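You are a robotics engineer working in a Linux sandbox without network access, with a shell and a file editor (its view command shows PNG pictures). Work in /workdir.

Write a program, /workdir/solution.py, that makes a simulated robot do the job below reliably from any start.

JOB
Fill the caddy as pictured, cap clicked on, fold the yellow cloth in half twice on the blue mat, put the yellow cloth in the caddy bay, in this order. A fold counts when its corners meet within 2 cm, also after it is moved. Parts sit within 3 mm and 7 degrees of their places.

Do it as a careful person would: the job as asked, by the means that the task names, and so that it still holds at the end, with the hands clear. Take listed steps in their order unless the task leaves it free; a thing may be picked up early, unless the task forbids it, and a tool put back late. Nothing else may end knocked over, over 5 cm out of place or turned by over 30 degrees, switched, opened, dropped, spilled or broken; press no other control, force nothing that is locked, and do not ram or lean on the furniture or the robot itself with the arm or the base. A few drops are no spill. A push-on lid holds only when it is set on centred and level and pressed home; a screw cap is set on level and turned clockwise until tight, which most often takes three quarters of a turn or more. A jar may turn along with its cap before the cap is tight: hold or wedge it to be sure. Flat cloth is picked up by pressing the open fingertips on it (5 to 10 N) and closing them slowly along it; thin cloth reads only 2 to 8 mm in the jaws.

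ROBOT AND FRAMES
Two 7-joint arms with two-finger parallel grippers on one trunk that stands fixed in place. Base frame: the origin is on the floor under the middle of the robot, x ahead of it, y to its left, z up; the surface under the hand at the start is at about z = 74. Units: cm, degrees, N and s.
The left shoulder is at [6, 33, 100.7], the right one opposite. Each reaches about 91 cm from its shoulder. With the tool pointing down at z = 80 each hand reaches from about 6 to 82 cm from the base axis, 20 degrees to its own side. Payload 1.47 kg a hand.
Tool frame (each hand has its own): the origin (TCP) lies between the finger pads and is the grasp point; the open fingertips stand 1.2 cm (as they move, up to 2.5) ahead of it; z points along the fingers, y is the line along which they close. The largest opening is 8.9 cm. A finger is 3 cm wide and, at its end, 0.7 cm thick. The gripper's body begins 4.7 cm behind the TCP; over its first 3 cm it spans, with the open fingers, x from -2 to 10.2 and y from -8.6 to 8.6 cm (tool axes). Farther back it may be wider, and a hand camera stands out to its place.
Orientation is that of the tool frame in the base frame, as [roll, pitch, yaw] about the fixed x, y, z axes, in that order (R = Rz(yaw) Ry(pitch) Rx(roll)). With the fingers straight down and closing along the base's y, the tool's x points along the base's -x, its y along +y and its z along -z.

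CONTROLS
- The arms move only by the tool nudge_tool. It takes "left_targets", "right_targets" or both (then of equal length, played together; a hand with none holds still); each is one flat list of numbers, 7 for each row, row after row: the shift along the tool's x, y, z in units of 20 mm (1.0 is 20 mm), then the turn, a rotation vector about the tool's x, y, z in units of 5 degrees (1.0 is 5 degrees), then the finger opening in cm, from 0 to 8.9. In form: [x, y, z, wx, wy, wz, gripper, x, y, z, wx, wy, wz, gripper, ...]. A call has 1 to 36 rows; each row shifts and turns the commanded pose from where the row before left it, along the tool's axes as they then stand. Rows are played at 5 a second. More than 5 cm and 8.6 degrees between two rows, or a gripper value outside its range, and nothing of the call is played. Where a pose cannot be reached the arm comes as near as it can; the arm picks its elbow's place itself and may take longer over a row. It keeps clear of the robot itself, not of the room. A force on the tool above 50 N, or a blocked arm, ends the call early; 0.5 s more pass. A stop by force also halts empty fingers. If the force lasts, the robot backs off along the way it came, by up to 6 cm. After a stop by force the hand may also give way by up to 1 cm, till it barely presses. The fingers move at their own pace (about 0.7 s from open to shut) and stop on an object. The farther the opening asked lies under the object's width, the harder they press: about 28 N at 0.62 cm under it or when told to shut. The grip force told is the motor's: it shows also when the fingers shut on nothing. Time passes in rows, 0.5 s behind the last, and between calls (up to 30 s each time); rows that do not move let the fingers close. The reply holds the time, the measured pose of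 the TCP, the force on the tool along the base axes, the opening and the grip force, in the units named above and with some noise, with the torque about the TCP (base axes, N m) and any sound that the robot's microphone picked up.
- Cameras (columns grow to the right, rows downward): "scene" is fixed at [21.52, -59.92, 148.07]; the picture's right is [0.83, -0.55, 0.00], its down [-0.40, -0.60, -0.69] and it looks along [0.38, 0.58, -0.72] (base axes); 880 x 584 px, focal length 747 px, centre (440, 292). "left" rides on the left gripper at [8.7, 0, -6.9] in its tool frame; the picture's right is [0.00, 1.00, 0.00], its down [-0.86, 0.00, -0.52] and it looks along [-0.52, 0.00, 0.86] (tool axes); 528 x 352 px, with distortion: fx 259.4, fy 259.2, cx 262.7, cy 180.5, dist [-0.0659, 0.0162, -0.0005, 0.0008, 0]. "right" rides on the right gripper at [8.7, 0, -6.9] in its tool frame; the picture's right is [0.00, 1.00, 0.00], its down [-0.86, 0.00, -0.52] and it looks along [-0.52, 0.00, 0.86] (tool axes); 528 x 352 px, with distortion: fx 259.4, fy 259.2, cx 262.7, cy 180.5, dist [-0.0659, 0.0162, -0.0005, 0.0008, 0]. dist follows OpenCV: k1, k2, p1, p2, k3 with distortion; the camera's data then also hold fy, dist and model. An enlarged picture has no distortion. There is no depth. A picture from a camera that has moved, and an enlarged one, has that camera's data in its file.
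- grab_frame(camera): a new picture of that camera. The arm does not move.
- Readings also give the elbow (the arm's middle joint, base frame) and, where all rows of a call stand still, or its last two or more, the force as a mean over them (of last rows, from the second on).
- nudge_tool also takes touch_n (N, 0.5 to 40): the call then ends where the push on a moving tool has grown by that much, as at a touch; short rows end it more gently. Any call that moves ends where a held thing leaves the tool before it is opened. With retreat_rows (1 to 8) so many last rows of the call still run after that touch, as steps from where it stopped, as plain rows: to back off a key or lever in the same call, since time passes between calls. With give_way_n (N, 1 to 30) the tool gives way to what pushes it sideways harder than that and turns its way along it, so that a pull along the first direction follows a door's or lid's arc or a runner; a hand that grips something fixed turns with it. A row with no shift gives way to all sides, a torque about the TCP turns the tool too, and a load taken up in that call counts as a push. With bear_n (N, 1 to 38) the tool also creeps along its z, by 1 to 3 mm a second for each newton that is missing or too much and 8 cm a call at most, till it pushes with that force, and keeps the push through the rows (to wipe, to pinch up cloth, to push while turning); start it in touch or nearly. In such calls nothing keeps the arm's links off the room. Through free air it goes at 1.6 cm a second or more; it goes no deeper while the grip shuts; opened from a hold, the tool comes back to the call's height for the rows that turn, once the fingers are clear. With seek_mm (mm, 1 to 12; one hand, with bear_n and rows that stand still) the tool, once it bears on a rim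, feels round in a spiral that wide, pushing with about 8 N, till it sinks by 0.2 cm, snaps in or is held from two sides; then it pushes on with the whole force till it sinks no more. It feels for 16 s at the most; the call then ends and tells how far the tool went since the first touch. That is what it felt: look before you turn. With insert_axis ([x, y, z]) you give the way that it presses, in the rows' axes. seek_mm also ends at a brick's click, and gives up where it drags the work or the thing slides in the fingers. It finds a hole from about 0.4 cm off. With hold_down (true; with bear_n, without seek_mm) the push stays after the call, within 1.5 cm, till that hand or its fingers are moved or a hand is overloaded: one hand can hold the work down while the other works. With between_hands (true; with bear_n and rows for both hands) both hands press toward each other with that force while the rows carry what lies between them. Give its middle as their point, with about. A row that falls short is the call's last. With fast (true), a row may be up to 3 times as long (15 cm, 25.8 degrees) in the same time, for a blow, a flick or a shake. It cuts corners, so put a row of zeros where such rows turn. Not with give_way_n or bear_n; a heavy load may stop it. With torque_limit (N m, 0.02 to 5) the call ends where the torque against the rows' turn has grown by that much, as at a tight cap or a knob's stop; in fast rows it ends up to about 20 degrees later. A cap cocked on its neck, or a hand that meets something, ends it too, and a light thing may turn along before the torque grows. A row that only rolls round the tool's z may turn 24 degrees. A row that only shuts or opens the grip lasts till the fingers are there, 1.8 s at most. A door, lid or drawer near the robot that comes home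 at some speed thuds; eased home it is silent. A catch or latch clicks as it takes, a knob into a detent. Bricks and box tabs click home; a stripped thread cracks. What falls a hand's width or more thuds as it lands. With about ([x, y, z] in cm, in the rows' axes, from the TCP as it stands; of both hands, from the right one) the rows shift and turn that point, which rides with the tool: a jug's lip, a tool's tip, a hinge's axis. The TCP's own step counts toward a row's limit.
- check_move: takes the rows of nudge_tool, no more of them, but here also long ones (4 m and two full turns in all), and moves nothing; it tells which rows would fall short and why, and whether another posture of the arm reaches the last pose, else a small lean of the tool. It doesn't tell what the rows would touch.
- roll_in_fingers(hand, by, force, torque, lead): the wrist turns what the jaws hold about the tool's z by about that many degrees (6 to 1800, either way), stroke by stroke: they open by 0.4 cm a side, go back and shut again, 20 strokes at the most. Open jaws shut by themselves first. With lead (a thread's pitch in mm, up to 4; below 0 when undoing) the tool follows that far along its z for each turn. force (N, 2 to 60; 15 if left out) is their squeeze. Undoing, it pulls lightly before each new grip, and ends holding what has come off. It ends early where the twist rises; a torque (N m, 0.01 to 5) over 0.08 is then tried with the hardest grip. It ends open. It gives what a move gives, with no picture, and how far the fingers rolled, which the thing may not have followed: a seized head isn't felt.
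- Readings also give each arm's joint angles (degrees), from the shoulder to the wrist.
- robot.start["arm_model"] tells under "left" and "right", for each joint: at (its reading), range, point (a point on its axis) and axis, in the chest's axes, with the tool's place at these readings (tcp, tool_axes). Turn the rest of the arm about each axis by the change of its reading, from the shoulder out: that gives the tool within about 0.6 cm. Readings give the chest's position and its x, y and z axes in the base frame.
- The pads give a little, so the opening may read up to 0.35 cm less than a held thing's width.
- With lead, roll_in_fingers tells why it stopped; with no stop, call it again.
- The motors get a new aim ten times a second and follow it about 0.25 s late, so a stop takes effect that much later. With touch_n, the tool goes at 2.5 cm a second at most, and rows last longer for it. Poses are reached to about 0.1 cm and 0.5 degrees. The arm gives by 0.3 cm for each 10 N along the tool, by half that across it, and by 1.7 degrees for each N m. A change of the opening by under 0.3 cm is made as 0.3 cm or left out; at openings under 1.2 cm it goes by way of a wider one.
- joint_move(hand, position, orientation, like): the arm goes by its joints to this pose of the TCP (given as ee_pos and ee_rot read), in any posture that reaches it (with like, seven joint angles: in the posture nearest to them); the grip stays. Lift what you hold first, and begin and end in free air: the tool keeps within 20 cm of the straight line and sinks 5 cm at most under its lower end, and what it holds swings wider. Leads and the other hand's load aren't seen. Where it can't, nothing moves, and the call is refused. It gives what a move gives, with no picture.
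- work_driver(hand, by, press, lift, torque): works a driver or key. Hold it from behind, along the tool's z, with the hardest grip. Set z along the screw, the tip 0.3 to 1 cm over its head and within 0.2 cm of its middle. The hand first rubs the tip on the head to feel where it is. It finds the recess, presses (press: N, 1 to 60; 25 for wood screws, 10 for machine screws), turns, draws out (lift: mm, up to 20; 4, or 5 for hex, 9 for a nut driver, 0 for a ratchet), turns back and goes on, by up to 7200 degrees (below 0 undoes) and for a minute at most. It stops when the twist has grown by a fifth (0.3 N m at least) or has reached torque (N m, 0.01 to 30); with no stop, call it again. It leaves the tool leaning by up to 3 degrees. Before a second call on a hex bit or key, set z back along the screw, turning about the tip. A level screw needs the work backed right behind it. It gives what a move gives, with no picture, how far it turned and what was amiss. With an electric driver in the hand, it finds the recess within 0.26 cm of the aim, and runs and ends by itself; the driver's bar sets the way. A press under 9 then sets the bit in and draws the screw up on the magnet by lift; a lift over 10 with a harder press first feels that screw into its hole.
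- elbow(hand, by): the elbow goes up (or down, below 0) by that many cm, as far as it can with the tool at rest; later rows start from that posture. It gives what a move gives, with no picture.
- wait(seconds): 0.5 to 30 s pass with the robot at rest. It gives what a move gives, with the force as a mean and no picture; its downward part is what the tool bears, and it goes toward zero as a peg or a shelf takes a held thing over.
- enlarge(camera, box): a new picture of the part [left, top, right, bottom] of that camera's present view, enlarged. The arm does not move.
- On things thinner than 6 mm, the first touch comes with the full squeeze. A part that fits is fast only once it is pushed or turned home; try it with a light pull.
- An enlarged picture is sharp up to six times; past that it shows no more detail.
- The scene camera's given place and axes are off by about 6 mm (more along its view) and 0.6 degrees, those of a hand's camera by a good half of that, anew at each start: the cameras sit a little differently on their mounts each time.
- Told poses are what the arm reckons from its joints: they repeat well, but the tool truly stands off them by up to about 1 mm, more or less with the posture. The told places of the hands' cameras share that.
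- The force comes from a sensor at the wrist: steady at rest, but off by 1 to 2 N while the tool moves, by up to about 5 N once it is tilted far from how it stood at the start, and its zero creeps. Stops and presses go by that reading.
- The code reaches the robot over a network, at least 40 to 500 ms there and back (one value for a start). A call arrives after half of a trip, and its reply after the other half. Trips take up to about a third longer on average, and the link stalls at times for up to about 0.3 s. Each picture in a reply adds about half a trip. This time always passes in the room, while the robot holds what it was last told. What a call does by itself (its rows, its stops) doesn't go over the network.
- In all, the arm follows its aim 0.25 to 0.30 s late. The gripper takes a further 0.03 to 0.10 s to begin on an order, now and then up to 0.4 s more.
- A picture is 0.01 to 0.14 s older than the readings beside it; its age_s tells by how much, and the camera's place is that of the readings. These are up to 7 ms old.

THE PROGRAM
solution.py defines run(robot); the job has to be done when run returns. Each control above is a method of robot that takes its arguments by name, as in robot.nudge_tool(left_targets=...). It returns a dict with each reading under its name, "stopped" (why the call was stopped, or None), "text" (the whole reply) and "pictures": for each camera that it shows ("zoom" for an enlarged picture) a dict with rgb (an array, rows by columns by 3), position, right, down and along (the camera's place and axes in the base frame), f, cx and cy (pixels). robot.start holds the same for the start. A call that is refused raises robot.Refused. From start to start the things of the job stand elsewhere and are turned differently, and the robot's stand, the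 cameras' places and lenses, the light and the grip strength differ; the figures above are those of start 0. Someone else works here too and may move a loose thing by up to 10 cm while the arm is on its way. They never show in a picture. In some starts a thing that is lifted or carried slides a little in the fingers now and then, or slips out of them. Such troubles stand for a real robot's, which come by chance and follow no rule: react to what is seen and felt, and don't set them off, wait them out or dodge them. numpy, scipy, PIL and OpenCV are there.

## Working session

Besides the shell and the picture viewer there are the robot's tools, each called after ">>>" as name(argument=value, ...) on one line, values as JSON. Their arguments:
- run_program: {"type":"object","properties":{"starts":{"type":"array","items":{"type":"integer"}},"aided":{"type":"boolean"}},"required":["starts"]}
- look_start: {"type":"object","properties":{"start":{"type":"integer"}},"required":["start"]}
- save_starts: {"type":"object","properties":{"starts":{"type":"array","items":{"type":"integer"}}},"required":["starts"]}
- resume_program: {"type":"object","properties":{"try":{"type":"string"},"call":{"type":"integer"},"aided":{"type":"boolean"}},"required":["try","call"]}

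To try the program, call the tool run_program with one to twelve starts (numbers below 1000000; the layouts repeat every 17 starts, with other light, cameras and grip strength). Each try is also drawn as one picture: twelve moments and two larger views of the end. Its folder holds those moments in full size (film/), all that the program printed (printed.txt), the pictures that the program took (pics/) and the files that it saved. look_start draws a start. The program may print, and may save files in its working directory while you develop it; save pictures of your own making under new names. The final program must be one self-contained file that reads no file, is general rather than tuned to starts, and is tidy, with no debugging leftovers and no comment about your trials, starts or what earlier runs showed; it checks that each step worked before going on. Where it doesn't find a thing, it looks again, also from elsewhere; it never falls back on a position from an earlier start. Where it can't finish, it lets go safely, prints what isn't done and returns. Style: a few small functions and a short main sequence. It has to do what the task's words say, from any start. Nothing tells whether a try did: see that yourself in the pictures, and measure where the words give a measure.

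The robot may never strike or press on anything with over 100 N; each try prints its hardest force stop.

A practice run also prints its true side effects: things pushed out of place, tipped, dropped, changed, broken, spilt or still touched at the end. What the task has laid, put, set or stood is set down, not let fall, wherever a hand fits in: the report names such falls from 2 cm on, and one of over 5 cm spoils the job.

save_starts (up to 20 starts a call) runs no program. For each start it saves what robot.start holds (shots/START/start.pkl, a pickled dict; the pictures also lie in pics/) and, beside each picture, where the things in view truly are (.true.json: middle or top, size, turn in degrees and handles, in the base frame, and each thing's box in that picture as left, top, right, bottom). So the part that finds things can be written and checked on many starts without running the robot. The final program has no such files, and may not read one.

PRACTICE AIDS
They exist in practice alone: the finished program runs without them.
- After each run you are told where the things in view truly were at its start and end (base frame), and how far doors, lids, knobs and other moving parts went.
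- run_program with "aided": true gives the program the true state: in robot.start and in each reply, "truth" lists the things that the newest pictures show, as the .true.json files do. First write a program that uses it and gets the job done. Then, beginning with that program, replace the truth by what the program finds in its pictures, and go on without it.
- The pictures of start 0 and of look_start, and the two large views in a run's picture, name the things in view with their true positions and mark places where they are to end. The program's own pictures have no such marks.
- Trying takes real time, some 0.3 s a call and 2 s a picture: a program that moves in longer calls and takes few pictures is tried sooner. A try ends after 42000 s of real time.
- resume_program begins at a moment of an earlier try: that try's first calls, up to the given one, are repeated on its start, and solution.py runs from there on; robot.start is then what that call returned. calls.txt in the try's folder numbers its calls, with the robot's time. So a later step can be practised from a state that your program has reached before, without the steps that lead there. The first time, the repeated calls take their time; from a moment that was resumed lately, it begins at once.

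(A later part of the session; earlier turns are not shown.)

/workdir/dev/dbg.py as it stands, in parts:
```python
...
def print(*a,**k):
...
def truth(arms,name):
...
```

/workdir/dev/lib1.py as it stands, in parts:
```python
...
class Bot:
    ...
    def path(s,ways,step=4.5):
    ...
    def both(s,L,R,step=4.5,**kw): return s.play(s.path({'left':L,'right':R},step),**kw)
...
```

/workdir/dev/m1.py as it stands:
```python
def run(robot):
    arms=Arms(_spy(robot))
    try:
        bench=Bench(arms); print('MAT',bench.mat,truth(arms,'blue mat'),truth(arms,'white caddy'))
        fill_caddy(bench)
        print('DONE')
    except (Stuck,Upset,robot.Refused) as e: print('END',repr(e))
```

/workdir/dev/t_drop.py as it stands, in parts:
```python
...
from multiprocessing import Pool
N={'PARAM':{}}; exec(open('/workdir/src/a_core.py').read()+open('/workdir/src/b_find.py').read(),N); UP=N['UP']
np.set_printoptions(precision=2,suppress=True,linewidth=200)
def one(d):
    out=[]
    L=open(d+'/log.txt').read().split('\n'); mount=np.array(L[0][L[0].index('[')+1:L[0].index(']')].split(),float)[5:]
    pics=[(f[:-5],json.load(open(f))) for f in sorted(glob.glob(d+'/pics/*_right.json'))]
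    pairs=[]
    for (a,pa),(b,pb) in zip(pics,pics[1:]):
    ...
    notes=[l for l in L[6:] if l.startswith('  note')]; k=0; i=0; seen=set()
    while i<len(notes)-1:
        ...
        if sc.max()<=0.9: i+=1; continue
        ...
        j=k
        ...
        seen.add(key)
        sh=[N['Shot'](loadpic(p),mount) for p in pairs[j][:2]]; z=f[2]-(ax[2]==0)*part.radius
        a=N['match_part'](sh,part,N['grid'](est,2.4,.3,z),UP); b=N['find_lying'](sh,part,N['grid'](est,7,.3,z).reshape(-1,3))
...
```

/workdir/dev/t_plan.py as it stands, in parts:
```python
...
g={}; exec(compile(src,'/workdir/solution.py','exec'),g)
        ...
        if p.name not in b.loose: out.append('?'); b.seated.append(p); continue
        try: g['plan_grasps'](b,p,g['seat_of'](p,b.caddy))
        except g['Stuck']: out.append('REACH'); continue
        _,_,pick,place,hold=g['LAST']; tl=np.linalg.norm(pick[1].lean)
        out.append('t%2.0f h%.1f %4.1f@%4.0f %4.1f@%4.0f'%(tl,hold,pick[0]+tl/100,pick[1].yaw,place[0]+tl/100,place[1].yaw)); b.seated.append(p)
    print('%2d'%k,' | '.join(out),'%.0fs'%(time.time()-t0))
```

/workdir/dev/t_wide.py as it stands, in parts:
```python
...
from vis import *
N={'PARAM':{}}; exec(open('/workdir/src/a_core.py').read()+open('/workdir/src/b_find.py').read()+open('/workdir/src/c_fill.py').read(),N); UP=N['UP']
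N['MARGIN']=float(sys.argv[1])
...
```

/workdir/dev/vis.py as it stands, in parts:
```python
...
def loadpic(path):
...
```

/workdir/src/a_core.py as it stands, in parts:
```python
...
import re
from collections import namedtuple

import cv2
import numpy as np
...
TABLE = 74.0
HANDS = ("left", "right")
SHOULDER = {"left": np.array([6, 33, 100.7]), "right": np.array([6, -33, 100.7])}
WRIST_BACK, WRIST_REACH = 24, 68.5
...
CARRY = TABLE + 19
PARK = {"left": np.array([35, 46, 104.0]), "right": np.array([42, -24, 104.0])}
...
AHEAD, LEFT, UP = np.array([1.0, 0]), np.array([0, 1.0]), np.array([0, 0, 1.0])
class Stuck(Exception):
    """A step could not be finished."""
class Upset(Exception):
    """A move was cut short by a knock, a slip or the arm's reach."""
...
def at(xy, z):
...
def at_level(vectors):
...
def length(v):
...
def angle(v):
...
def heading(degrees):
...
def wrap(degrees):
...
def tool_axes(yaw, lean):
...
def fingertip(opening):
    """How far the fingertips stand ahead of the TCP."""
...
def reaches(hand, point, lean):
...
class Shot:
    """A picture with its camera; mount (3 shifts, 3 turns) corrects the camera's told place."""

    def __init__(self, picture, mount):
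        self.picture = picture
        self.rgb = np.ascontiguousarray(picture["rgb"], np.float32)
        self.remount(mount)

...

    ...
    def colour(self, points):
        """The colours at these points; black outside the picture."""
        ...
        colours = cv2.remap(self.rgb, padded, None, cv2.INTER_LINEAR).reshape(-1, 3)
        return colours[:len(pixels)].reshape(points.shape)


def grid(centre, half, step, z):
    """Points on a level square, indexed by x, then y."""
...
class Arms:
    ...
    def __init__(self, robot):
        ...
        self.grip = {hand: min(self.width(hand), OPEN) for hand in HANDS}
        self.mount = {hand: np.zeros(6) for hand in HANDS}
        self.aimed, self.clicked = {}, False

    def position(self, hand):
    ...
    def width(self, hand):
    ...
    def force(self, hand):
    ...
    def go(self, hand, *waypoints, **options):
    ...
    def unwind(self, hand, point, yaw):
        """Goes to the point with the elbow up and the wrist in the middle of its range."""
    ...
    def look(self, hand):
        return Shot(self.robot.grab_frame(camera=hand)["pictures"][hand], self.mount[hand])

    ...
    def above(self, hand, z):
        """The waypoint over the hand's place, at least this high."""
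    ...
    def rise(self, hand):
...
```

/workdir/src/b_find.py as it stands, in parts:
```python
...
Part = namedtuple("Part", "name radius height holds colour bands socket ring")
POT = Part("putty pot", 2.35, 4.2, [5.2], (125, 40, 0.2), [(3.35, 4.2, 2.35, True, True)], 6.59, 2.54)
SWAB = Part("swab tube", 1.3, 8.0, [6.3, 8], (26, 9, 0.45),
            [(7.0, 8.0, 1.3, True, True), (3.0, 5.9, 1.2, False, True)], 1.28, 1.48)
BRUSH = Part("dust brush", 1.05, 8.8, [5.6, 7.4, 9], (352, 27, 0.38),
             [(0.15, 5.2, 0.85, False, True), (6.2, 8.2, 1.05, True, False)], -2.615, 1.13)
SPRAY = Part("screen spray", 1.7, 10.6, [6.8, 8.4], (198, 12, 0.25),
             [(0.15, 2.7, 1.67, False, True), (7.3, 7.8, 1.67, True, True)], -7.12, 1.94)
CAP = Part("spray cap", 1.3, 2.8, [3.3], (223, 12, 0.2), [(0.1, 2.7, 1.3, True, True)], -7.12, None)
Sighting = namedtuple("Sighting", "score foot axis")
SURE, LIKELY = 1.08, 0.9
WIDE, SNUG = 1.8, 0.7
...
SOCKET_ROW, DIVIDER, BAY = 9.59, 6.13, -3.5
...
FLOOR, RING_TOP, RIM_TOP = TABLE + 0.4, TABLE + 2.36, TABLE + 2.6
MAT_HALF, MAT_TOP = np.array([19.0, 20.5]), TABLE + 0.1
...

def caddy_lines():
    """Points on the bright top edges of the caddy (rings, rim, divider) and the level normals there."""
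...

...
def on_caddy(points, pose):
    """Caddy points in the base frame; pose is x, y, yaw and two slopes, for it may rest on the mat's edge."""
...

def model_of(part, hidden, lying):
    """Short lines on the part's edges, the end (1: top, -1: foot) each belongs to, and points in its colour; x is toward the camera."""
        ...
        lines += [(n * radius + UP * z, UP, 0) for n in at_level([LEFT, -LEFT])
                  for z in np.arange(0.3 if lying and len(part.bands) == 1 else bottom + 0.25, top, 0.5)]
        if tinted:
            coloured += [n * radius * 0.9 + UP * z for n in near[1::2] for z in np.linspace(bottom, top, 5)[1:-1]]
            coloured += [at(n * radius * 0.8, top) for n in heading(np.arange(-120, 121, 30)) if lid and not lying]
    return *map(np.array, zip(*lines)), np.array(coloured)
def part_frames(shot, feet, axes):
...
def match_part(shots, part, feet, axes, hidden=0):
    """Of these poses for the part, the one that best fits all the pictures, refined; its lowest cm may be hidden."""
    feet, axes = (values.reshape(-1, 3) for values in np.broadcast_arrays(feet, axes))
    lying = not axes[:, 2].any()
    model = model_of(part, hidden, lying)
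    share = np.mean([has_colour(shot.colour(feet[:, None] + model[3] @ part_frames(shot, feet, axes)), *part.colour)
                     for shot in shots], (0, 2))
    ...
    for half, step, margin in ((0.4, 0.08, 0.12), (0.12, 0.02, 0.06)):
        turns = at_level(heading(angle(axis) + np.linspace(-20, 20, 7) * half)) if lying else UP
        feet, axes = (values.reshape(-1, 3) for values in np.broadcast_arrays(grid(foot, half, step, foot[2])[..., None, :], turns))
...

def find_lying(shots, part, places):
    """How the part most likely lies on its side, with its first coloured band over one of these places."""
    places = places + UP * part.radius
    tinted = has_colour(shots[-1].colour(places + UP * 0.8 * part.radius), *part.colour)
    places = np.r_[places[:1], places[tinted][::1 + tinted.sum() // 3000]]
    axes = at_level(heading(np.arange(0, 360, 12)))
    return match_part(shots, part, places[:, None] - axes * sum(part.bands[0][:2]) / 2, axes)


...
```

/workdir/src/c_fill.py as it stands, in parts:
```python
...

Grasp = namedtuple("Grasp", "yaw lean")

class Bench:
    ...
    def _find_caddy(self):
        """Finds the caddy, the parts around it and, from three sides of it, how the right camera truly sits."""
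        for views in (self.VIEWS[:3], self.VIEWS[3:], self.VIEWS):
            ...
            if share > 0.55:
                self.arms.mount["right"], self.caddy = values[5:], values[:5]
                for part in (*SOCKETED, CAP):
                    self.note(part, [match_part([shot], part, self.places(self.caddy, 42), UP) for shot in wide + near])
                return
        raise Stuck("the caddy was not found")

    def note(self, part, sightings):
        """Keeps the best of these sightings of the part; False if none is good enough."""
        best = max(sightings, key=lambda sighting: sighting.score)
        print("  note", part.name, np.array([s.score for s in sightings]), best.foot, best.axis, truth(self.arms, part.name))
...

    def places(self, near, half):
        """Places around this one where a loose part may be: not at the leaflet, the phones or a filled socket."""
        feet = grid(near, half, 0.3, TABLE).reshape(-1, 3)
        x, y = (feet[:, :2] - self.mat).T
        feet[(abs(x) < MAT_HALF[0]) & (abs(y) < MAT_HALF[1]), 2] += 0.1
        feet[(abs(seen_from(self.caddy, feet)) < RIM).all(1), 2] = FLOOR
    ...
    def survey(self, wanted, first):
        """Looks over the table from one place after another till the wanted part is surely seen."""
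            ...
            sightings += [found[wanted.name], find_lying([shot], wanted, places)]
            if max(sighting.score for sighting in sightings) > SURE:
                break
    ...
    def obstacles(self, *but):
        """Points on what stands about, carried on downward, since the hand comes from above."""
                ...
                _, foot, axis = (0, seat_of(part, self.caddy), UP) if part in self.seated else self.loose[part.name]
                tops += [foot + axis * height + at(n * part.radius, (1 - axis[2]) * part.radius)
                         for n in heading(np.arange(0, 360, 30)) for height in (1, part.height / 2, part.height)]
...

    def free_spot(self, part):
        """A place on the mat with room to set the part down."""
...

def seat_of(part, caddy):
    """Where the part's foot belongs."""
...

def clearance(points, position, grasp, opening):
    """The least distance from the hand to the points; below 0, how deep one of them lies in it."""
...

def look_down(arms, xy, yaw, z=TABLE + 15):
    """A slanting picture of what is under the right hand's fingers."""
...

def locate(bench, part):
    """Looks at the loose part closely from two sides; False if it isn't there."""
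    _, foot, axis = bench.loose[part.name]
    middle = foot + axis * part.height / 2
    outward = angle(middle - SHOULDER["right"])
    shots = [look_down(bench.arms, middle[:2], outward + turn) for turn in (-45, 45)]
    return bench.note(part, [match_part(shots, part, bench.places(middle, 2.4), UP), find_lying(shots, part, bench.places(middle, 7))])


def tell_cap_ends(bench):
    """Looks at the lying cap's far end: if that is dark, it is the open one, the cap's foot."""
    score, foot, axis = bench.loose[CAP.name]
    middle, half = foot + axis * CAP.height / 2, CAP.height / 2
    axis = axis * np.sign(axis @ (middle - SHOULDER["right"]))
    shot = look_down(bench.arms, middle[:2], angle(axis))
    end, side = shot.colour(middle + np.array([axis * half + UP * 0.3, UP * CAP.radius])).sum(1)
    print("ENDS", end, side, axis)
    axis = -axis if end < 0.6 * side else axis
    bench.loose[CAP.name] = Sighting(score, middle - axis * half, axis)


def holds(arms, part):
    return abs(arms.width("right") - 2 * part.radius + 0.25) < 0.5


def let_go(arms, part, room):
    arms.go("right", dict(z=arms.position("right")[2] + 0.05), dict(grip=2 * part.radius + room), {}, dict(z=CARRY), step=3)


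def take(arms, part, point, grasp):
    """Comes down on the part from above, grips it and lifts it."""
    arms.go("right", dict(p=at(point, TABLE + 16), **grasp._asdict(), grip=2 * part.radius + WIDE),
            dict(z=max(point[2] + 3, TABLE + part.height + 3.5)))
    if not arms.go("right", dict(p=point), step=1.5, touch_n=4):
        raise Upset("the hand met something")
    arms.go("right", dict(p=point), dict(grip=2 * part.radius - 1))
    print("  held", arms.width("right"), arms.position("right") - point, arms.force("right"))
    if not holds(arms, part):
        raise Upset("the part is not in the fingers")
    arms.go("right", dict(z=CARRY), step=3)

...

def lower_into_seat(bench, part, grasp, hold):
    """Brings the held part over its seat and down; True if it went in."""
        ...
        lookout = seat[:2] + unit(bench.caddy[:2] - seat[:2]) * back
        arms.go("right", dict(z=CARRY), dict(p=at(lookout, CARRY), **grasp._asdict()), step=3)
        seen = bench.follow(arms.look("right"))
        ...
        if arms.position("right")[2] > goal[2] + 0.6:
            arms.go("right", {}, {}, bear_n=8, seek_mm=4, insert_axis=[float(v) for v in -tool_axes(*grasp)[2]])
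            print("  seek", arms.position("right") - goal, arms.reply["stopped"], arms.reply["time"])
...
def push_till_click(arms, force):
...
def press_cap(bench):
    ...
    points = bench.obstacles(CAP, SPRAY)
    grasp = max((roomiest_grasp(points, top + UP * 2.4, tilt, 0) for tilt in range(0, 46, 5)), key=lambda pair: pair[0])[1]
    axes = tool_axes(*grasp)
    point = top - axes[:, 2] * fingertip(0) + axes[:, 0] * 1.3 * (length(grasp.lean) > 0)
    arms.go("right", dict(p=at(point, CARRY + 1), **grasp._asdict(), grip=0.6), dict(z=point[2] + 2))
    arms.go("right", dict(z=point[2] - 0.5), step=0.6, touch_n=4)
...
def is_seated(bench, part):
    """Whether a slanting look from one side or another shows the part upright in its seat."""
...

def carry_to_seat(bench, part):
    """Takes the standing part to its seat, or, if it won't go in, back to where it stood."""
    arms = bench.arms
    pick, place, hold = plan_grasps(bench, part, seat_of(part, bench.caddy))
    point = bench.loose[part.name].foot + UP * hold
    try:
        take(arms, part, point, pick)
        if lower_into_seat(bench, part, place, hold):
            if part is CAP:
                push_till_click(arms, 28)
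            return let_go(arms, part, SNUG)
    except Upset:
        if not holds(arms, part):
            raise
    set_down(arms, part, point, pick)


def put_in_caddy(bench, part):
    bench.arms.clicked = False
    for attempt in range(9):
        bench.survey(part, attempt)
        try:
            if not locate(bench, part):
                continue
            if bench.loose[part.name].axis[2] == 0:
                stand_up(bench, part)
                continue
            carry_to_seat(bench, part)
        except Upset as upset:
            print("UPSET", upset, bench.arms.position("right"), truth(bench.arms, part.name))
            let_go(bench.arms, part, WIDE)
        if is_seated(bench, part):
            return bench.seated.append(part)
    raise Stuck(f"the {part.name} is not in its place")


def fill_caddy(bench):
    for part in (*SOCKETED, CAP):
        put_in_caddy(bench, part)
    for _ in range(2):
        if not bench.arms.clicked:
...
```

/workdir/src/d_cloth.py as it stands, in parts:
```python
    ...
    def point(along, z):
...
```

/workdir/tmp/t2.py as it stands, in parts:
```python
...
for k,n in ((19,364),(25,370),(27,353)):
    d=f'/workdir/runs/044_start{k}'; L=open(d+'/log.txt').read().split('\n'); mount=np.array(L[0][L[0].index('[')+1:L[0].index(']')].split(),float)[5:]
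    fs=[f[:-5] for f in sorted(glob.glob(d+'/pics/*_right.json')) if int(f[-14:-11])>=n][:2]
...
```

View /workdir/tmp/v.png

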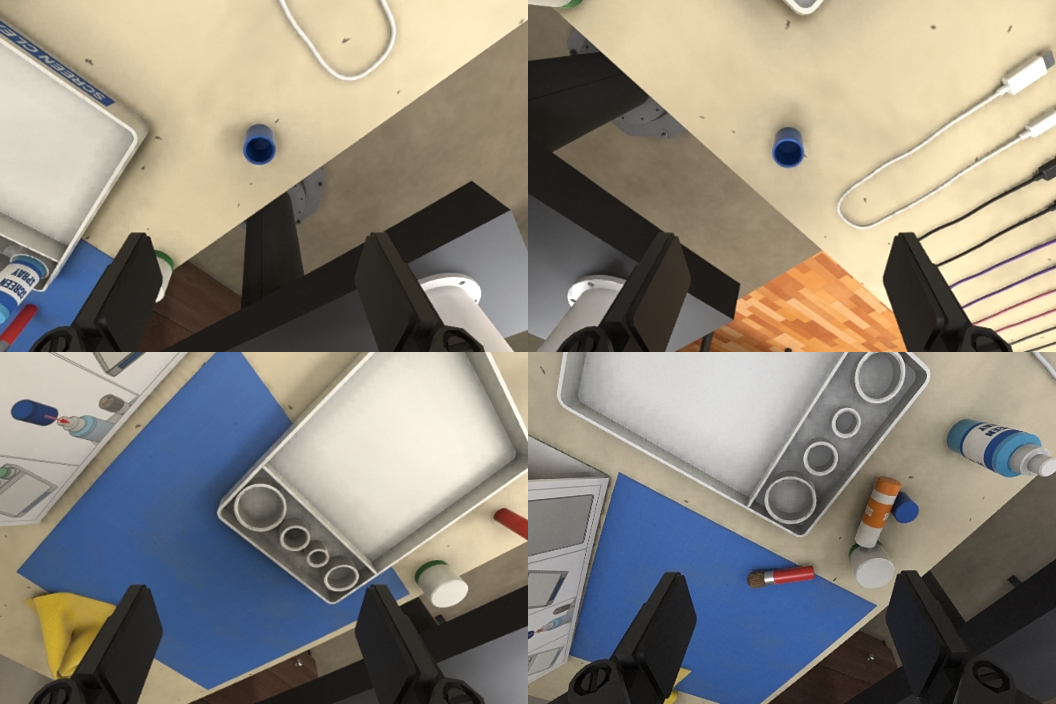

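```bash
cd /workdir; cp -r src tmp/src_044; python3 - <<'E'
p='src/a_core.py'; s=open(p).read()
s=s.replace('''    """A picture with its camera; mount (3 shifts, 3 turns) corrects the camera's told place."""

    def __init__(self, picture, mount):
        self.picture = picture
''','''    """A picture with its camera; mount (3 shifts, 3 turns) corrects the camera's told place, cast its colours."""

    def __init__(self, picture, mount, cast=1):
        self.picture, self.cast = picture, cast
''')
s=s.replace("return colours[:len(pixels)].reshape(points.shape)","return colours[:len(pixels)].reshape(points.shape) / self.cast")
s=s.replace('''        self.mount = {hand: np.zeros(6) for hand in HANDS}
''','''        self.mount, self.cast = {hand: np.zeros(6) for hand in HANDS}, {hand: 1 for hand in HANDS}
''')
s=s.replace('''["pictures"][hand], self.mount[hand])''','''["pictures"][hand], self.mount[hand], self.cast[hand])''')
s=s.replace("from collections import namedtuple\n","from collections import namedtuple\nfrom itertools import product\n")
open(p,'w').write(s)

p='src/b_find.py'; s=open(p).read()
s=s.replace("(125, 40, 0.2)","(132, 35, 0.2)").replace("(352, 27, 0.38)","(354, 27, 0.36)").replace("(198, 12, 0.25)","(200, 11, 0.2)")
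s=s.replace('''def model_of(part, hidden, lying):''','''def model_of(part, hidden, fallen):''').replace("0.3 if lying and len","0.3 if fallen and len").replace("if lid and not lying]","if lid and not fallen]")
s=s.replace('''    lying = not axes[:, 2].any()
    model = model_of(part, hidden, lying)
''','''    model = model_of(part, hidden, fallen=axes[0, 2] < 1)
''')
s=s.replace('''turns = at_level(heading(angle(axis) + np.linspace(-20, 20, 7) * half)) if lying else UP''','''turns = axis if axis[2] else at_level(heading(angle(axis) + np.linspace(-20, 20, 7) * half))''')
s=s.replace('''def find_lying(shots, part, places):
    """How the part most likely lies on its side, with its first coloured band over one of these places."""
    places = places + UP * part.radius
''','''def find_fallen(shots, part, places):
    """How the part most likely lies on its side (the pot also on its lid), with its first coloured band over one of these places."""
    sightings = [match_part(shots, part, places + UP * part.height, -UP)] if part is POT else []
    places = places + UP * part.radius
''')
s=s.replace('''    return match_part(shots, part, places[:, None] - axes * sum(part.bands[0][:2]) / 2, axes)
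''','''    return best_of(sightings + [match_part(shots, part, places[:, None] - axes * sum(part.bands[0][:2]) / 2, axes)])
''')
s=s.replace('''def caddy_lines():''','''def best_of(scored):
    return max(scored, key=lambda one: one.score)


def caddy_lines():''')
open(p,'w').write(s)

p='src/c_fill.py'; s=open(p).read()
s=s.replace('Grasp = namedtuple("Grasp", "yaw lean")','Grasp = namedtuple("Grasp", "score point yaw lean opening")')
s=s.replace("find_lying(","find_fallen(")
s=s.replace('''from three sides of it, how the right camera truly sits."""''','''from three sides of it, how the right camera truly sits and sees white."""''')
s=s.replace('''                self.arms.mount["right"], self.caddy = values[5:], values[:5]
''','''                self.arms.mount["right"], self.caddy = values[5:], values[:5]
                white = np.median([shot.colour(on_caddy(grid((0, BAY), 6, 1, FLOOR), self.caddy)) for shot in near], (0, 1, 2))
                for shot in wide + near:
                    shot.cast = self.arms.cast["right"] = white / white.mean()
''')
s=s.replace("best = max(sightings, key=lambda sighting: sighting.score)","best = best_of(sightings)")
s=s.replace("if max(sighting.score for sighting in sightings) > SURE:","if best_of(sightings).score > SURE:")
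s=s.replace('''    def places(self, near, half):''','''    def places(self, near, half, step=0.3):''').replace("feet = grid(near, half, 0.3, TABLE)","feet = grid(near, half, step, TABLE)")
s=s.replace("feet[(abs(x) < MAT_HALF[0]) & (abs(y) < MAT_HALF[1]), 2] += 0.1","feet[(abs(x) < MAT_HALF[0]) & (abs(y) < MAT_HALF[1]), 2] = MAT_TOP")
s=s.replace("at(n * part.radius, (1 - axis[2]) * part.radius)","at(n * part.radius, (axis[2] == 0) * part.radius)")
a=s.index("    def free_spot(self, part):"); b=s.index("def seat_of(")
s=s[:a]+'''    def free_spots(self, part, points):
        """Places to set the part down, each with a small score for room and nearness; the cap can't be seen on the blue mat."""
        spots = self.places(self.mat + (8, -24), 21, 4.2)
        return [(min(length(points - spot).min(), 10) / 20 - length(spot - SHOULDER["right"]) / 200, spot)
                for spot in spots if spot[2] <= (TABLE if part is CAP else MAT_TOP) and length(points - spot).min() > 5]


'''+s[b:]
a=s.index("def clearance("); b=s.index("def look_down(")
s=s[:a]+'''def clearance(points, position, axes, opening):
    """The least distance from the hand to the points; below 0, how deep one of them lies in it."""
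    local = (points - position) @ axes
    local[:, 1] = abs(local[:, 1])
    pad, tip = opening / 2, fingertip(opening)
    boxes = np.array([[(-1.5, pad - 0.3, tip - 1.5), (1.5, pad + 0.8, tip)],
                      [(-1.5, pad - 0.3, tip - 3.8), (1.5, pad + 1.5, tip - 1.5)],
                      [(-1.9, -9, -4.7), (1.9, pad + 3.6, tip - 3.8)],
                      [(-2.2, -9, -9), (10.5, max(pad + 4.2, 6.5), -4.7)],
                      [(-7, -9, -30), (11, 7, -9)]])
    gaps = np.maximum(boxes[:, :1] - local, local - boxes[:, 1:])
    return (length(np.maximum(gaps, 0)) + np.minimum(gaps.max(-1), 0)).min()


def tilted(yaw, tilt):
    return tool_axes(yaw, heading(yaw) * tilt)


def rate_grasp(points, point, yaw, tilt, opening):
    """The right hand's grasp with a score: above 0 if it is in reach and has room, the higher the easier it is."""
    outward = angle(point - SHOULDER["right"])
    turn, lean, axes = wrap(yaw - outward), heading(yaw) * tilt, tilted(yaw, tilt)
    wrist = point - WRIST_BACK * axes[:, 2] - SHOULDER["right"]
    usable = abs(turn) < 155 and length(wrist[:2]) > 20 and reaches("right", at(point, CARRY), lean)
    room = min(clearance(points, point, axes, opening), 1.2) if usable else -9
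    return Grasp(room * (1 - abs(turn - 30) / 600 - abs(tilt) / 120), point, outward + turn, lean, opening)


def roomiest_grasp(points, point, tilt, opening):
    return best_of(rate_grasp(points, point, yaw, tilt, opening) for yaw in range(0, 360, 10))


def plan_grasps(bench, part):
    """How to hold the standing part where it is and in its seat; tilt and height are the same for both."""
    foot, seat = bench.loose[part.name].foot, seat_of(part, bench.caddy)
    around, beside = bench.obstacles(part), bench.obstacles(part, SPRAY if part is CAP else part)
    for room in (WIDE, SNUG):
        plans = [(roomiest_grasp(around, foot + UP * hold, tilt, 2 * part.radius + room),
                  roomiest_grasp(beside, seat + UP * hold, tilt, 2 * part.radius + SNUG), hold)
                 for hold in part.holds for tilt in range(0, 46, 5)]
        pick, place, hold = max(plans, key=lambda plan: min(plan[0].score, plan[1].score) - plan[2] / 30)
        print("PLAN", part.name, pick, place, hold)
        if min(pick.score, place.score) > (0 if room == WIDE else -0.3):
            return pick, place, hold
    raise Stuck(f"there is no room for the hand at the {part.name}")


'''+s[b:]
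a=s.index("def locate("); b=s.index("def lower_into_seat(")
s=s[:a]+'''def locate(bench, part):
    """Looks at the loose part closely from two sides; False if it isn't there."""
    _, foot, axis = bench.loose[part.name]
    middle = foot + axis * part.height / 2
    outward = angle(middle - SHOULDER["right"])
    shots = [look_down(bench.arms, middle[:2], outward + turn) for turn in (-45, 45)]
    found = bench.note(part, [match_part(shots, part, bench.places(middle, 2.4), UP), find_fallen(shots, part, bench.places(middle, 7))])
    if found and part is CAP:
        tell_cap_ends(bench, shots[1])
    return found


def tell_cap_ends(bench, shot):
    """Looks at the cap's upper or far end: if that is dark, it is the open one, the cap's foot."""
    score, foot, axis = bench.loose[CAP.name]
    middle, half = foot + axis * CAP.height / 2, CAP.height / 2
    if axis[2] == 0:
        axis = axis * np.sign(axis @ (middle - SHOULDER["right"]))
        shot = look_down(bench.arms, middle[:2], angle(axis))
    facing = part_frames(shot, middle[None], axis[None])[0, 0]
    end, side = shot.colour(middle + np.array([axis * half + UP * 0.3, facing * CAP.radius])).sum(1)
    print("ENDS", end, side, axis)
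    axis = -axis if end < 0.65 * side else axis
    bench.loose[CAP.name] = Sighting(score, middle - axis * half, axis)


def holds(arms, part):
    return abs(arms.width("right") - 2 * part.radius + 0.25) < 0.5


def over(grasp, z):
    return dict(p=at(grasp.point, z), yaw=grasp.yaw, lean=grasp.lean)


def let_go(arms, opening):
    arms.go("right", dict(z=arms.position("right")[2] + 0.05), dict(grip=opening), {}, arms.above("right", CARRY), step=3)


def take(arms, part, grasp):
    """Comes down on the part from above, grips it and lifts it."""
    arms.go("right", dict(over(grasp, TABLE + 16), grip=grasp.opening), dict(z=max(grasp.point[2] + 3, TABLE + part.height + 3.5)))
    if not arms.go("right", dict(p=grasp.point), step=1.5, touch_n=4):
        raise Upset("the hand met something")
    arms.go("right", dict(p=grasp.point), dict(grip=2 * part.radius - 1))
    print("  held", arms.width("right"), arms.position("right") - grasp.point, arms.force("right"))
    if not holds(arms, part):
        raise Upset("the part is not in the fingers")
    arms.go("right", dict(z=CARRY), step=3)


def set_down(arms, grasp):
    """Brings the hand over the grasp's place, lowers the part till it bears and lets it go."""
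    arms.go("right", dict(z=CARRY), over(grasp, CARRY), dict(z=grasp.point[2] + 2.5), step=3)
    arms.go("right", dict(z=grasp.point[2] - 0.6), step=0.6, touch_n=3)
    print("  set down", arms.position("right") - grasp.point, arms.width("right"))
    let_go(arms, grasp.opening)


def grasp_lying(points, part, foot, axis, tilts=range(0, 41, 10), ways=(1, -1)):
    """The best grasp across the lying part, with the fingertips close over what it lies on."""
    grasps = []
    for way, tilt, share in product(ways, tilts, (0.55, 0.75, 0.35) if part.height > 5 else (0.6,)):
        axes = tilted(angle(axis * way), tilt)
        tip = foot + axis * max(part.height * share, 1.8) + UP * (0.25 + 1.5 * abs(axes[2, 0]) - part.radius)
        grasps.append(rate_grasp(points, tip - axes[:, 2] * fingertip(2 * part.radius), angle(axis * way), tilt, 2 * part.radius + 1))
    return best_of(grasps)


def plan_pick_up(points, part, foot, axis):
    """A grasp of the fallen part, and by how much the hand can then tilt it toward upright."""
    if axis[2] < 0:
        tip = foot + UP * (max(part.height / 2, 1.8) - part.height)
        return best_of(rate_grasp(points, tip + at(heading(yaw) * (part.radius - 1), 0) - tilted(yaw, 60)[:, 2] * fingertip(2 * part.radius),
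                                  yaw, 60, 2 * part.radius + 1) for yaw in range(0, 360, 10)), -90
    raising = grasp_lying(points, part, foot, axis, [-30], [1])
    return (raising, 90) if raising.score > 0.1 else (grasp_lying(points, part, foot, axis), 0)


def turn_over(bench, part):
    """Sets a fallen part down a quarter turn nearer to upright or, if there is no room for that, where there is."""
    points, (_, foot, axis) = bench.obstacles(part), bench.loose[part.name]
    pick, turn = plan_pick_up(points, part, foot, axis)
    if pick.score <= 0 and turn == 0:
        return roll_out(bench, part)
    tilt, plans = pick.lean @ heading(pick.yaw) + turn, [(0, None)]
    for (bonus, spot), yaw in product(bench.free_spots(part, points), range(0, 360, 20)):
        swing = tilted(yaw, tilt) @ tool_axes(pick.yaw, pick.lean).T
        new_foot = spot if turn > 0 else spot + UP * part.radius - swing @ axis * part.height / 2
        place = rate_grasp(points, new_foot + swing @ (pick.point - foot), yaw, tilt, pick.opening)
        score = min(pick.score, place.score)
        if score > 0 and turn <= 0:
            score = min(place.score, grasp_lying(points, part, new_foot, swing @ axis, [-30], [1]).score - 0.3)
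        plans += [(1 + score + bonus, place)] * (score > 0)
    place = max(plans, key=lambda plan: plan[0])[1]
    print("STAND", part.name, turn, pick, place)
    if place is None:
        raise Stuck(f"the fallen {part.name} can't be stood up")
    take(bench.arms, part, pick)
    set_down(bench.arms, place)
    bench.arms.unwind("right", PARK["right"], 0)


def roll_out(bench, part):
    """Rolls a lying part that is too close to something toward its freer side, under the shut fingertips."""
    arms, points, (_, foot, axis) = bench.arms, bench.obstacles(part), bench.loose[part.name]
    aside = max((np.cross(UP, axis * way) for way in (1, -1)), key=lambda side: grasp_lying(points, part, foot + 2 * side, axis).score)
    tip = foot + UP * part.radius + aside * max(1.7 - part.radius, 0)
    press = best_of(rate_grasp(points, tip + axis * part.height * share - tilted(yaw, tilt)[:, 2] * fingertip(0), yaw, tilt, 0)
                    for yaw, tilt, share in product(angle(aside) + np.array([0, 180]), (0, 10, 20), (0.5, 0.3, 0.7)))
    print("ROLL", part.name, aside, press)
    if press.score < -0.3:
        raise Stuck(f"the fallen {part.name} is out of reach")
    arms.go("right", dict(over(press, TABLE + 16), grip=0), dict(z=press.point[2] + 2))
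    arms.go("right", dict(z=press.point[2] - 0.6), step=0.5, touch_n=2)
    arms.go("right", dict(p=arms.position("right") + aside * 1.6 * part.radius - UP * 0.1), step=0.5)
    arms.rise("right")


'''+s[b:]
s=s.replace('''dict(p=at(lookout, CARRY), **grasp._asdict()), step=3)''','''dict(over(grasp, CARRY), xy=lookout), step=3)''')
s=s.replace("for v in -tool_axes(*grasp)[2]]","for v in -tool_axes(grasp.yaw, grasp.lean)[2]]")
s=s.replace('''    grasp = max((roomiest_grasp(points, top + UP * 2.4, tilt, 0) for tilt in range(0, 46, 5)), key=lambda pair: pair[0])[1]
    axes = tool_axes(*grasp)
''','''    grasp = best_of(roomiest_grasp(points, top + UP * 2.4, tilt, 0) for tilt in range(0, 46, 5))
    axes = tool_axes(grasp.yaw, grasp.lean)
''').replace("dict(p=at(point, CARRY + 1), **grasp._asdict(), grip=0.6)","dict(over(grasp, CARRY + 1), xy=point[:2], grip=0.6)")
a=s.index("def carry_to_seat("); b=s.index("def fill_caddy(")
s=s[:a]+'''def carry_to_seat(bench, part):
    """Takes the standing part to its seat, or, if it won't go in, back to where it stood."""
    arms = bench.arms
    pick, place, hold = plan_grasps(bench, part)
    try:
        take(arms, part, pick)
        if lower_into_seat(bench, part, place, hold):
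            if part is CAP:
                push_till_click(arms, 28)
            return let_go(arms, place.opening)
    except Upset:
        if not holds(arms, part):
            raise
    set_down(arms, pick)


def recover(arms, part):
    """After an upset: lowers what the right hand still holds till it bears, lets go and straightens the arm."""
    if holds(arms, part):
        arms.go("right", dict(z=TABLE + 1), step=1.5, touch_n=3)
    let_go(arms, max(2 * part.radius + 1, arms.grip["right"]))
    arms.unwind("right", PARK["right"], 0)


def put_in_caddy(bench, part):
    bench.arms.clicked = False
    for attempt in range(10):
        try:
            bench.survey(part, attempt)
            if not locate(bench, part):
                continue
            if bench.loose[part.name].axis[2] < 1:
                turn_over(bench, part)
                continue
            carry_to_seat(bench, part)
        except Upset as upset:
            print("UPSET", upset, bench.arms.position("right"), truth(bench.arms, part.name))
            recover(bench.arms, part)
        if is_seated(bench, part):
            return bench.seated.append(part)
    raise Stuck(f"the {part.name} is not in its place")


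'''+s[b:]
open(p,'w').write(s)
E
sed -i 's/find_lying/find_fallen/g' dev/t_wide.py dev/t_drop.py
python3 - <<'E'
import re
s=open('/workdir/dev/t_plan.py').read()
s=s.replace("g['plan_grasps'](b,p,g['seat_of'](p,b.caddy))","g['plan_grasps'](b,p)").replace("np.linalg.norm(pick[1].lean)","np.linalg.norm(pick.lean)").replace("pick[0]+tl/100,pick[1].yaw,place[0]+tl/100,place[1].yaw","pick.score,pick.yaw,place.score,place.yaw")
open('/workdir/dev/t_plan.py','w').write(s)
for f in ('t_wide','t_drop'):
    s=open(f'/workdir/dev/{f}.py').read()
    s=s.replace("mount)]","mount,cast(d))]").replace("loadpic(p),mount)","loadpic(p),mount,cast(d))")
    s=s.replace("np.set_printoptions","""import functools
@functools.cache
def cast(d):
    l=open(d+'/log.txt').readline(); v=np.array(l[l.index('[')+1:l.index(']')].split(),float)
    w=np.median([N['Shot'](loadpic(f[:-5]),v[5:]).colour(N['on_caddy'](N['grid']((0,-3.5),6,1,74.4),v[:5])) for f in sorted(glob.glob(d+'/pics/*_right.json'))[4:7]],(0,1,2)); return w/w.mean()
np.set_printoptions""",1)
    open(f'/workdir/dev/{f}.py','w').write(s)
E
dev/x.sh m1.py; python3 dev/t_plan.py; python3 dev/t_wide.py 0.2;  python3 dev/t_drop.py | cut -c1-110 | grep -E "pot|tilt   0|tilt 108|138"
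```

```text
 0 t 0 h5.2  1.2@  60  0.8@  60 | t 0 h8.0  1.2@  30  1.2@  60 | t 0 h9.0  1.2@  50  1.1@  10 | t 0 h6.8  1.2@  30  1.1@  30 | t 0 h3.3  1.2@  30  1.1@  40 8s
 1 t 0 h5.2  1.2@  40  0.8@  50 | t 0 h8.0  1.2@  50  1.2@  40 | t 0 h9.0  1.2@  40  1.1@  -0 | t 0 h6.8  1.2@  30  1.1@  10 | t 0 h3.3  1.0@ -50  1.2@  30 7s
 2 t 0 h5.2  1.0@  10  0.8@  40 | t 0 h8.0  1.2@  60  1.2@  40 | t 0 h9.0  1.2@  50  1.1@  90 | t 0 h6.8  1.2@  30  1.1@  70 | t 0 h3.3  1.1@  70  1.1@  60 8s
 3 t 0 h5.2  1.0@  80  0.8@  40 | t 0 h8.0  1.2@  70  1.2@  40 | t 0 h9.0  1.2@  50  1.1@  90 | t 0 h6.8  1.2@  30  1.2@  70 | t 0 h3.3  1.2@  30  1.2@  60 8s
 4 t 0 h5.2  1.2@  50  0.8@  40 | t 0 h8.0  1.2@  40  1.2@  40 | t 0 h9.0  1.2@  50  1.1@  90 | t 0 h6.8  1.2@  20  1.1@  80 | t 0 h3.3  1.1@  90  1.1@  70 8s
 5 t15 h5.2  1.0@  60  0.6@ -40 | t15 h6.3  1.0@ -10  1.0@  60 | t25 h9.0  0.9@  40  0.9@  70 | t30 h8.4  0.9@  40  0.5@  70 | t20 h3.3  1.0@  50  1.0@  50 5s
 6 t 0 h5.2  1.2@  60  0.8@  30 | t 0 h6.3  1.2@  40  1.2@  20 | t 0 h9.0  1.2@  40  1.2@  10 | t10 h8.4  1.1@  20  1.1@  30 | t10 h3.3  1.1@  20  1.1@  30 6s
 7 t 0 h5.2  1.2@  60  0.8@  50 | t 0 h6.3  1.2@  50  1.1@  80 | t 0 h9.0  1.2@  50  1.1@  90 | t 0 h6.8  1.2@  60  1.1@  70 | t 0 h3.3  0.9@-110  1.1@  60 7s
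 8 t 0 h5.2  1.2@  40  0.8@  30 | t10 h6.3  1.1@  10  1.1@  30 | t15 h9.0  1.0@  30  1.0@  10 | t30 h8.4  0.9@  20  0.6@  10 | t30 h3.3  0.7@  -0  0.9@  30 4s
 9 t 0 h5.2  1.2@  70  0.8@  50 | t 0 h6.3  1.2@  70  1.1@  10 | t 0 h9.0  1.2@  60  1.1@  -0 | t 0 h6.8  1.2@  40  1.1@  20 | t 0 h3.3  1.1@  -0  1.2@  30 7s
10 t 0 h5.2  1.2@  60  0.8@  40 | t 0 h6.3  1.1@  90  1.1@  80 | t 5 h9.0  1.1@  50  1.1@  80 | t10 h8.4  1.1@  40  1.1@  70 | t10 h3.3  1.1@  70  1.1@  50 6s
11 t45 h5.2  0.5@ -70  0.5@  40 | t30 h8.0  0.8@ -30  0.9@  20 | t45 h9.0  0.7@  30  0.2@  50 | t45 h6.8  0.7@  20 -0.1@ -30 | t35 h3.3  0.8@  30  0.8@  30 5s
12 t15 h5.2  1.0@  50  0.6@  40 | t 5 h8.0  1.1@  20  1.1@  50 | t 0 h9.0  1.1@  80  1.1@ -10 | t 0 h6.8  1.2@  20  1.1@  10 | t 0 h3.3  1.2@  30  1.1@  20 6s
13 t 0 h5.2  1.1@  90  0.8@  40 | t 0 h6.3  1.2@  50  1.2@  20 | t 0 h9.0  1.2@  30  1.1@  10 | t 5 h6.8  1.1@  20  1.1@  20 | t10 h3.3  0.9@ -60  1.1@  40 6s
14 t30 h5.2  0.7@ -30  0.3@  20 | t40 h6.3  0.5@ -90  0.5@  40 | t45 h9.0  0.7@  40  0.3@  50 | t45 h6.8  0.7@  30 -0.1@ -10 | t40 h3.3  0.8@  30  0.8@  40 4s
15 t20 h5.2  1.0@  60  0.6@  60 | t 0 h6.3  1.2@  50  1.1@  30 | t 0 h9.0  1.2@  40  1.1@  10 | t 0 h6.8  1.2@  40  1.1@  30 | t 0 h3.3  1.2@  30  1.2@  40 6s
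16 t30 h5.2  0.8@  20  0.6@  40 | t15 h8.0  1.0@  30  1.0@  50 | t10 h5.6  1.1@  60  0.8@  -0 | t 0 h6.8  1.2@  30  1.1@  20 | t 0 h3.3  1.1@  10  1.1@  30 5s
putty pot right [1.19 1.23 1.24 1.25 1.29] wrong [] lying near [1.3 1.3 1.3] far [] lying wins 4 t 0.4
swab tube right [1.02 1.06 1.08 1.09 1.16] wrong [] lying near [1.14 1.13 1.12] far [0.79 0.78 0.75] lying wins 0 t 0.5
dust brush right [1.16 1.17 1.19 1.19 1.26] wrong [0.58] lying near [1.03 0.97 0.97] far [0.85 0.82 0.82] lying wins 0 t 0.2
screen spray right [0.88 0.92 0.93 0.94 1.07] wrong [] lying near [0.82 0.76 0.76] far [0.72 0.64 0.  ] lying wins 0 t 0.4
spray cap right [1.15 1.2  1.24 1.26 1.29] wrong [0.97] lying near [1.3  1.29 1.28] far [1.14 1.04 1.  ] lying wins 1 t 2.1
18 138 dust brush tilt  89 off 0.2 | stand 1.00 err 0.39 | lie 1.06 err 0.03 ang -173
25 055 putty pot  tilt  89 off 0.1 | stand 0.00 err 3.53 | lie 1.23 err 0.10 ang -3
27 076 putty pot  tilt  89 off 0.1 | stand 0.00 err 3.52 | lie 1.24 err 0.08 ang 179
29 054 putty pot  tilt  89 off 0.2 | stand 0.00 err 3.50 | lie 1.17 err 0.22 ang -1
21 279 screen spr tilt   0 off 1.2 | stand 0.73 err 0.56 | lie 0.00 err 8.61 ang -11
27 353 screen spr tilt   0 off 0.3 | stand 1.04 err 0.29 | lie 0.00 err 7.85 ang 167
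t7 072 swab tube  tilt   0 off 0.3 | stand 1.17 err 0.27 | lie 0.75 err 3.87 ang 70
25 167 swab tube  tilt 108 off 0.7 | stand 0.82 err 1.08 | lie 1.01 err 0.38 ang -170
```

```bash
cd /workdir; python3 - <<'E'
p='src/c_fill.py'; s=open(p).read()
s=s.replace('''            sightings += [found[wanted.name], find_fallen([shot], wanted, places)]
''','''            sightings.append(found[wanted.name])
            if sightings[-1].score <= SURE:
                sightings.append(find_fallen([shot], wanted, places))
''')
open(p,'w').write(s)
E
sed -i 's/if not(v\[0\]<10.*: print(l)/if len(sys.argv)>1 or not(v[0]<10 and v[2]>1.0 and v[3]<0.2 and v[2]>v[4]+0.03): print(l)/' dev/t_drop.py; python3 dev/t_drop.py all | grep -E "pot" ; grep -h "PLAN screen" runs/043_start{11,28,31}/log.txt | cut -c1-250; grep -h -A8 "PLAN screen" runs/043_start{28,31}/log.txt | cut -c1-200
cat > tmp/t4.py <<'E'
import sys,glob,time,re,json; sys.path.insert(0,'/workdir/dev')
from vis import *
N={'PARAM':{}}; exec(open('/workdir/src/a_core.py').read()+open('/workdir/src/b_find.py').read()+open('/workdir/src/c_fill.py').read(),N); UP=N['UP']
np.set_printoptions(precision=2,suppress=True,linewidth=200)
for k,P in ((17,(37.9,-10.8)),(19,(49.1,-18.4))):
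    d=f'/workdir/runs/044_start{k}'; L=open(d+'/log.txt').read().split('\n'); v=np.array(L[0][L[0].index('[')+1:L[0].index(']')].split(),float)
    b=N['Bench'].__new__(N['Bench']); b.caddy=v[:5]; b.seated=[]; b.mat=np.array(L[6][5:L[6].index(']')].split(),float); pl=b.places(b.caddy,42)
    for f in [f[:-5] for f in sorted(glob.glob(d+'/pics/*_right.json')) if 38<=int(f[-14:-11])<=66]:
        sh=[N['Shot'](loadpic(f),v[5:])]; a=N['find_fallen'](sh,N['POT'],pl); print(k,f[-9:],round(a.score,2),a.foot[:2]-P,a.axis)
E
python3 tmp/t4.py
```

```text
17 025 putty pot  tilt   0 off 0.0 | stand 1.30 err 0.05 | lie 0.96 err 0.51 ang -104
18 025 putty pot  tilt   0 off 0.1 | stand 1.30 err 0.06 | lie 0.97 err 0.68 ang 127
18 051 putty pot  tilt   0 off 0.1 | stand 1.30 err 0.02 | lie 0.95 err 0.72 ang 128
19 025 putty pot  tilt   0 off 0.1 | stand 1.30 err 0.09 | lie 0.93 err 0.59 ang 125
20 025 putty pot  tilt   0 off 0.0 | stand 1.28 err 0.04 | lie 0.91 err 0.46 ang 117
20 051 putty pot  tilt   0 off 0.1 | stand 1.29 err 0.02 | lie 0.92 err 0.76 ang -82
21 074 putty pot  tilt   0 off 0.1 | stand 1.30 err 0.00 | lie 0.92 err 0.49 ang 132
23 025 putty pot  tilt   0 off 0.1 | stand 1.30 err 0.09 | lie 0.98 err 0.49 ang 122
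25 026 putty pot  tilt   0 off 0.1 | stand 1.30 err 0.09 | lie 0.98 err 0.56 ang 2
27 025 putty pot  tilt   0 off 0.1 | stand 1.30 err 0.08 | lie 0.98 err 0.79 ang -140
27 048 putty pot  tilt   0 off 0.0 | stand 1.29 err 0.13 | lie 0.97 err 0.77 ang -138
29 025 putty pot  tilt   0 off 0.1 | stand 1.30 err 0.10 | lie 0.99 err 0.77 ang 8
29 074 putty pot  tilt   0 off 0.1 | stand 1.30 err 0.18 | lie 0.97 err 0.82 ang 5
33 025 putty pot  tilt   0 off 0.2 | stand 1.30 err 0.12 | lie 0.94 err 0.39 ang -96
33 051 putty pot  tilt   0 off 0.2 | stand 1.30 err 0.07 | lie 0.94 err 0.47 ang -92
t5 025 putty pot  tilt   0 off 0.1 | stand 1.29 err 0.04 | lie 1.00 err 0.60 ang 126
t5 050 putty pot  tilt   0 off 0.1 | stand 1.30 err 0.02 | lie 0.92 err 0.73 ang -65
t7 025 putty pot  tilt   0 off 0.2 | stand 1.30 err 0.16 | lie 0.99 err 0.39 ang -1
t7 050 putty pot  tilt   0 off 0.2 | stand 1.30 err 0.12 | lie 0.96 err 0.46 ang 6
21 025 putty pot  tilt   2 off 0.2 | stand 1.30 err 0.13 | lie 0.91 err 0.73 ang 102
25 055 putty pot  tilt  89 off 0.1 | stand 0.00 err 3.53 | lie 1.23 err 0.10 ang -3
27 076 putty pot  tilt  89 off 0.1 | stand 0.00 err 3.52 | lie 1.24 err 0.08 ang 179
29 054 putty pot  tilt  89 off 0.2 | stand 0.00 err 3.50 | lie 1.17 err 0.22 ang -1
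PLAN screen spray (0.85, Grasp(yaw=19.701505084898706, lean=array([32.95, 11.8 ]))) (-0.5252006242305141, Grasp(yaw=-1.385314670991221, lean=array([34.99, -0.85]))) 8.4
PLAN screen spray (0.7999999999999999, Grasp(yaw=30.793618205442503, lean=array([34.36, 20.48]))) (-0.5911536446735277, Grasp(yaw=5.659497175579128, lean=array([39.81,  3.94]))) 8.4
PLAN screen spray (0.85, Grasp(yaw=19.701505084898706, lean=array([32.95, 11.8 ]))) (-0.5252006242305141, Grasp(yaw=-1.385314670991221, lean=array([34.99, -0.85]))) 8.4
LOCATE screen spray [(1.15, array([ 62.81, -43.43,  74.  ]), 0), (0.76, array([ 62.44, -41.15,  75.7 ]), -91), (1.04, array([ 62.91, -43.33,  74.  ]), 0), (0.66, array([ 60.51, -44.  ,  75.7 ]), 41)] 
  held 3.4 [-0.01  0.01 -0.02] [-0.3  1.3  1.2]
OVER True [ 75.21 -27.74 -92.05   0.04   0.34] [[75.1, -27.8, 75.3], -92.0, 0] [[85.0, -21.0, 89.9], -46.0, 0] [ 85.06 -21.05  93.08]
  down [ 0.09  0.   -0.06] [-0.2  1.3  1.9] True
SEATED screen spray 1.07 [-0.26  0.44  0.  ] [ 85.18 -20.94  74.48] [[85.1, -21.0, 79.7], -46.0, 0] 205.1
  note spray cap [1.29 1.19] [ 55.05 -37.22  74.  ] [0. 0. 1.] [[55.0, -37.2, 75.4], -67.0, 0]
PLAN spray cap (0.85, Grasp(yaw=25.081345484176943, lean=array([31.7 , 14.84]))) (0.83, Grasp(yaw=28.634945610365534, lean=array([30.72, 16.77]))) 3.3
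LOCATE spray cap [(1.3, array([ 55.11, -37.24,  74.  ]), 0), (1.17, array([ 54.76, -35.89,  75.3 ]), -80), (1.27, array([ 55.09, -37.22,  74.  ]), 0), (1.18, array([ 56.09, -38.19,  75.3 ]), 123)] [[5
--
PLAN screen spray (0.7999999999999999, Grasp(yaw=30.793618205442503, lean=array([34.36, 20.48]))) (-0.5911536446735277, Grasp(yaw=5.659497175579128, lean=array([39.81,  3.94]))) 8.4
LOCATE screen spray [(1.1, array([ 72.11, -32.05,  74.  ]), 0), (0.62, array([ 72.5 , -32.29,  75.7 ]), 127), (0.96, array([ 72.05, -31.99,  74.  ]), 0), (0.75, array([ 71.52, -31.89,  75.7 ]), -141)]
  held 3.37 [-0.   -0.01  0.03] [0.4 0.3 0.5]
OVER True [ 74.65 -18.23 -89.92  -0.    -0.46] [[74.8, -18.2, 75.3], -90.0, 0] [[84.3, -11.0, 89.9], -129.0, 0] [ 84.39 -11.08  92.94]
  down [ 0.06  0.   -0.06] [-0.2 -0.3  4.7] False
SEATED screen spray 1.07 [-0.38  0.38  0.  ] [ 84.06 -11.04  74.42] [[84.2, -11.0, 79.7], -129.0, 0] 183.4
  note spray cap [1.23 1.19] [ 57.08 -30.5   74.  ] [0. 0. 1.] [[57.3, -30.6, 75.4], -116.0, 0]
PLAN spray cap (0.85, Grasp(yaw=32.7977106618903, lean=array([29.42, 18.96]))) (0.7882334355479862, Grasp(yaw=15.751688165420523, lean=array([33.69,  9.5 ]))) 3.3
LOCATE spray cap [(1.24, array([ 57.22, -30.48,  74.  ]), 0), (1.17, array([ 56.29, -29.46,  75.3 ]), -43), (1.23, array([ 57.14, -30.54,  74.  ]), 0), (1.15, array([ 55.88, -31.17,  75.3 ]), 23)] [[5
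17 038_right 1.04 [-0.1  -0.19] [-0. -0. -1.]
17 041_right 1.0 [-0.22 -0.03] [-0. -0. -1.]
17 043_right 0.98 [-0.2  -0.09] [-0. -0. -1.]
17 046_right 0.98 [50.19 -9.03] [ 0.8 -0.6  0. ]
17 049_right 0 [ -4.12 -41.07] [-0. -0. -1.]
17 051_right 0.69 [50.67 -2.55] [-0.96 -0.28  0.  ]
17 055_right 0.86 [44.31 -4.27] [ 0.99 -0.16  0.  ]
17 057_right 0 [ -4.12 -41.07] [-0. -0. -1.]
17 060_right 0 [ -4.12 -41.07] [-0. -0. -1.]
17 062_right 0 [ -4.12 -41.07] [-0. -0. -1.]
17 065_right 0 [ -4.12 -41.07] [-0. -0. -1.]
19 038_right 0 [-10.94 -50.22] [-0. -0. -1.]
19 041_right 0 [-10.94 -50.22] [-0. -0. -1.]
19 043_right 0.87 [-0.22  0.16] [-0. -0. -1.]
19 046_right 0 [-10.94 -50.22] [-0. -0. -1.]
19 049_right 0 [-10.94 -50.22] [-0. -0. -1.]
19 051_right 0 [-10.94 -50.22] [-0. -0. -1.]
19 054_right 0 [-10.94 -50.22] [-0. -0. -1.]
19 056_right 0 [-10.94 -50.22] [-0. -0. -1.]
19 059_right 0 [-10.94 -50.22] [-0. -0. -1.]
19 061_right 0 [-10.94 -50.22] [-0. -0. -1.]
19 064_right 0 [-10.94 -50.22] [-0. -0. -1.]
19 066_right 0 [-10.94 -50.22] [-0. -0. -1.]
```

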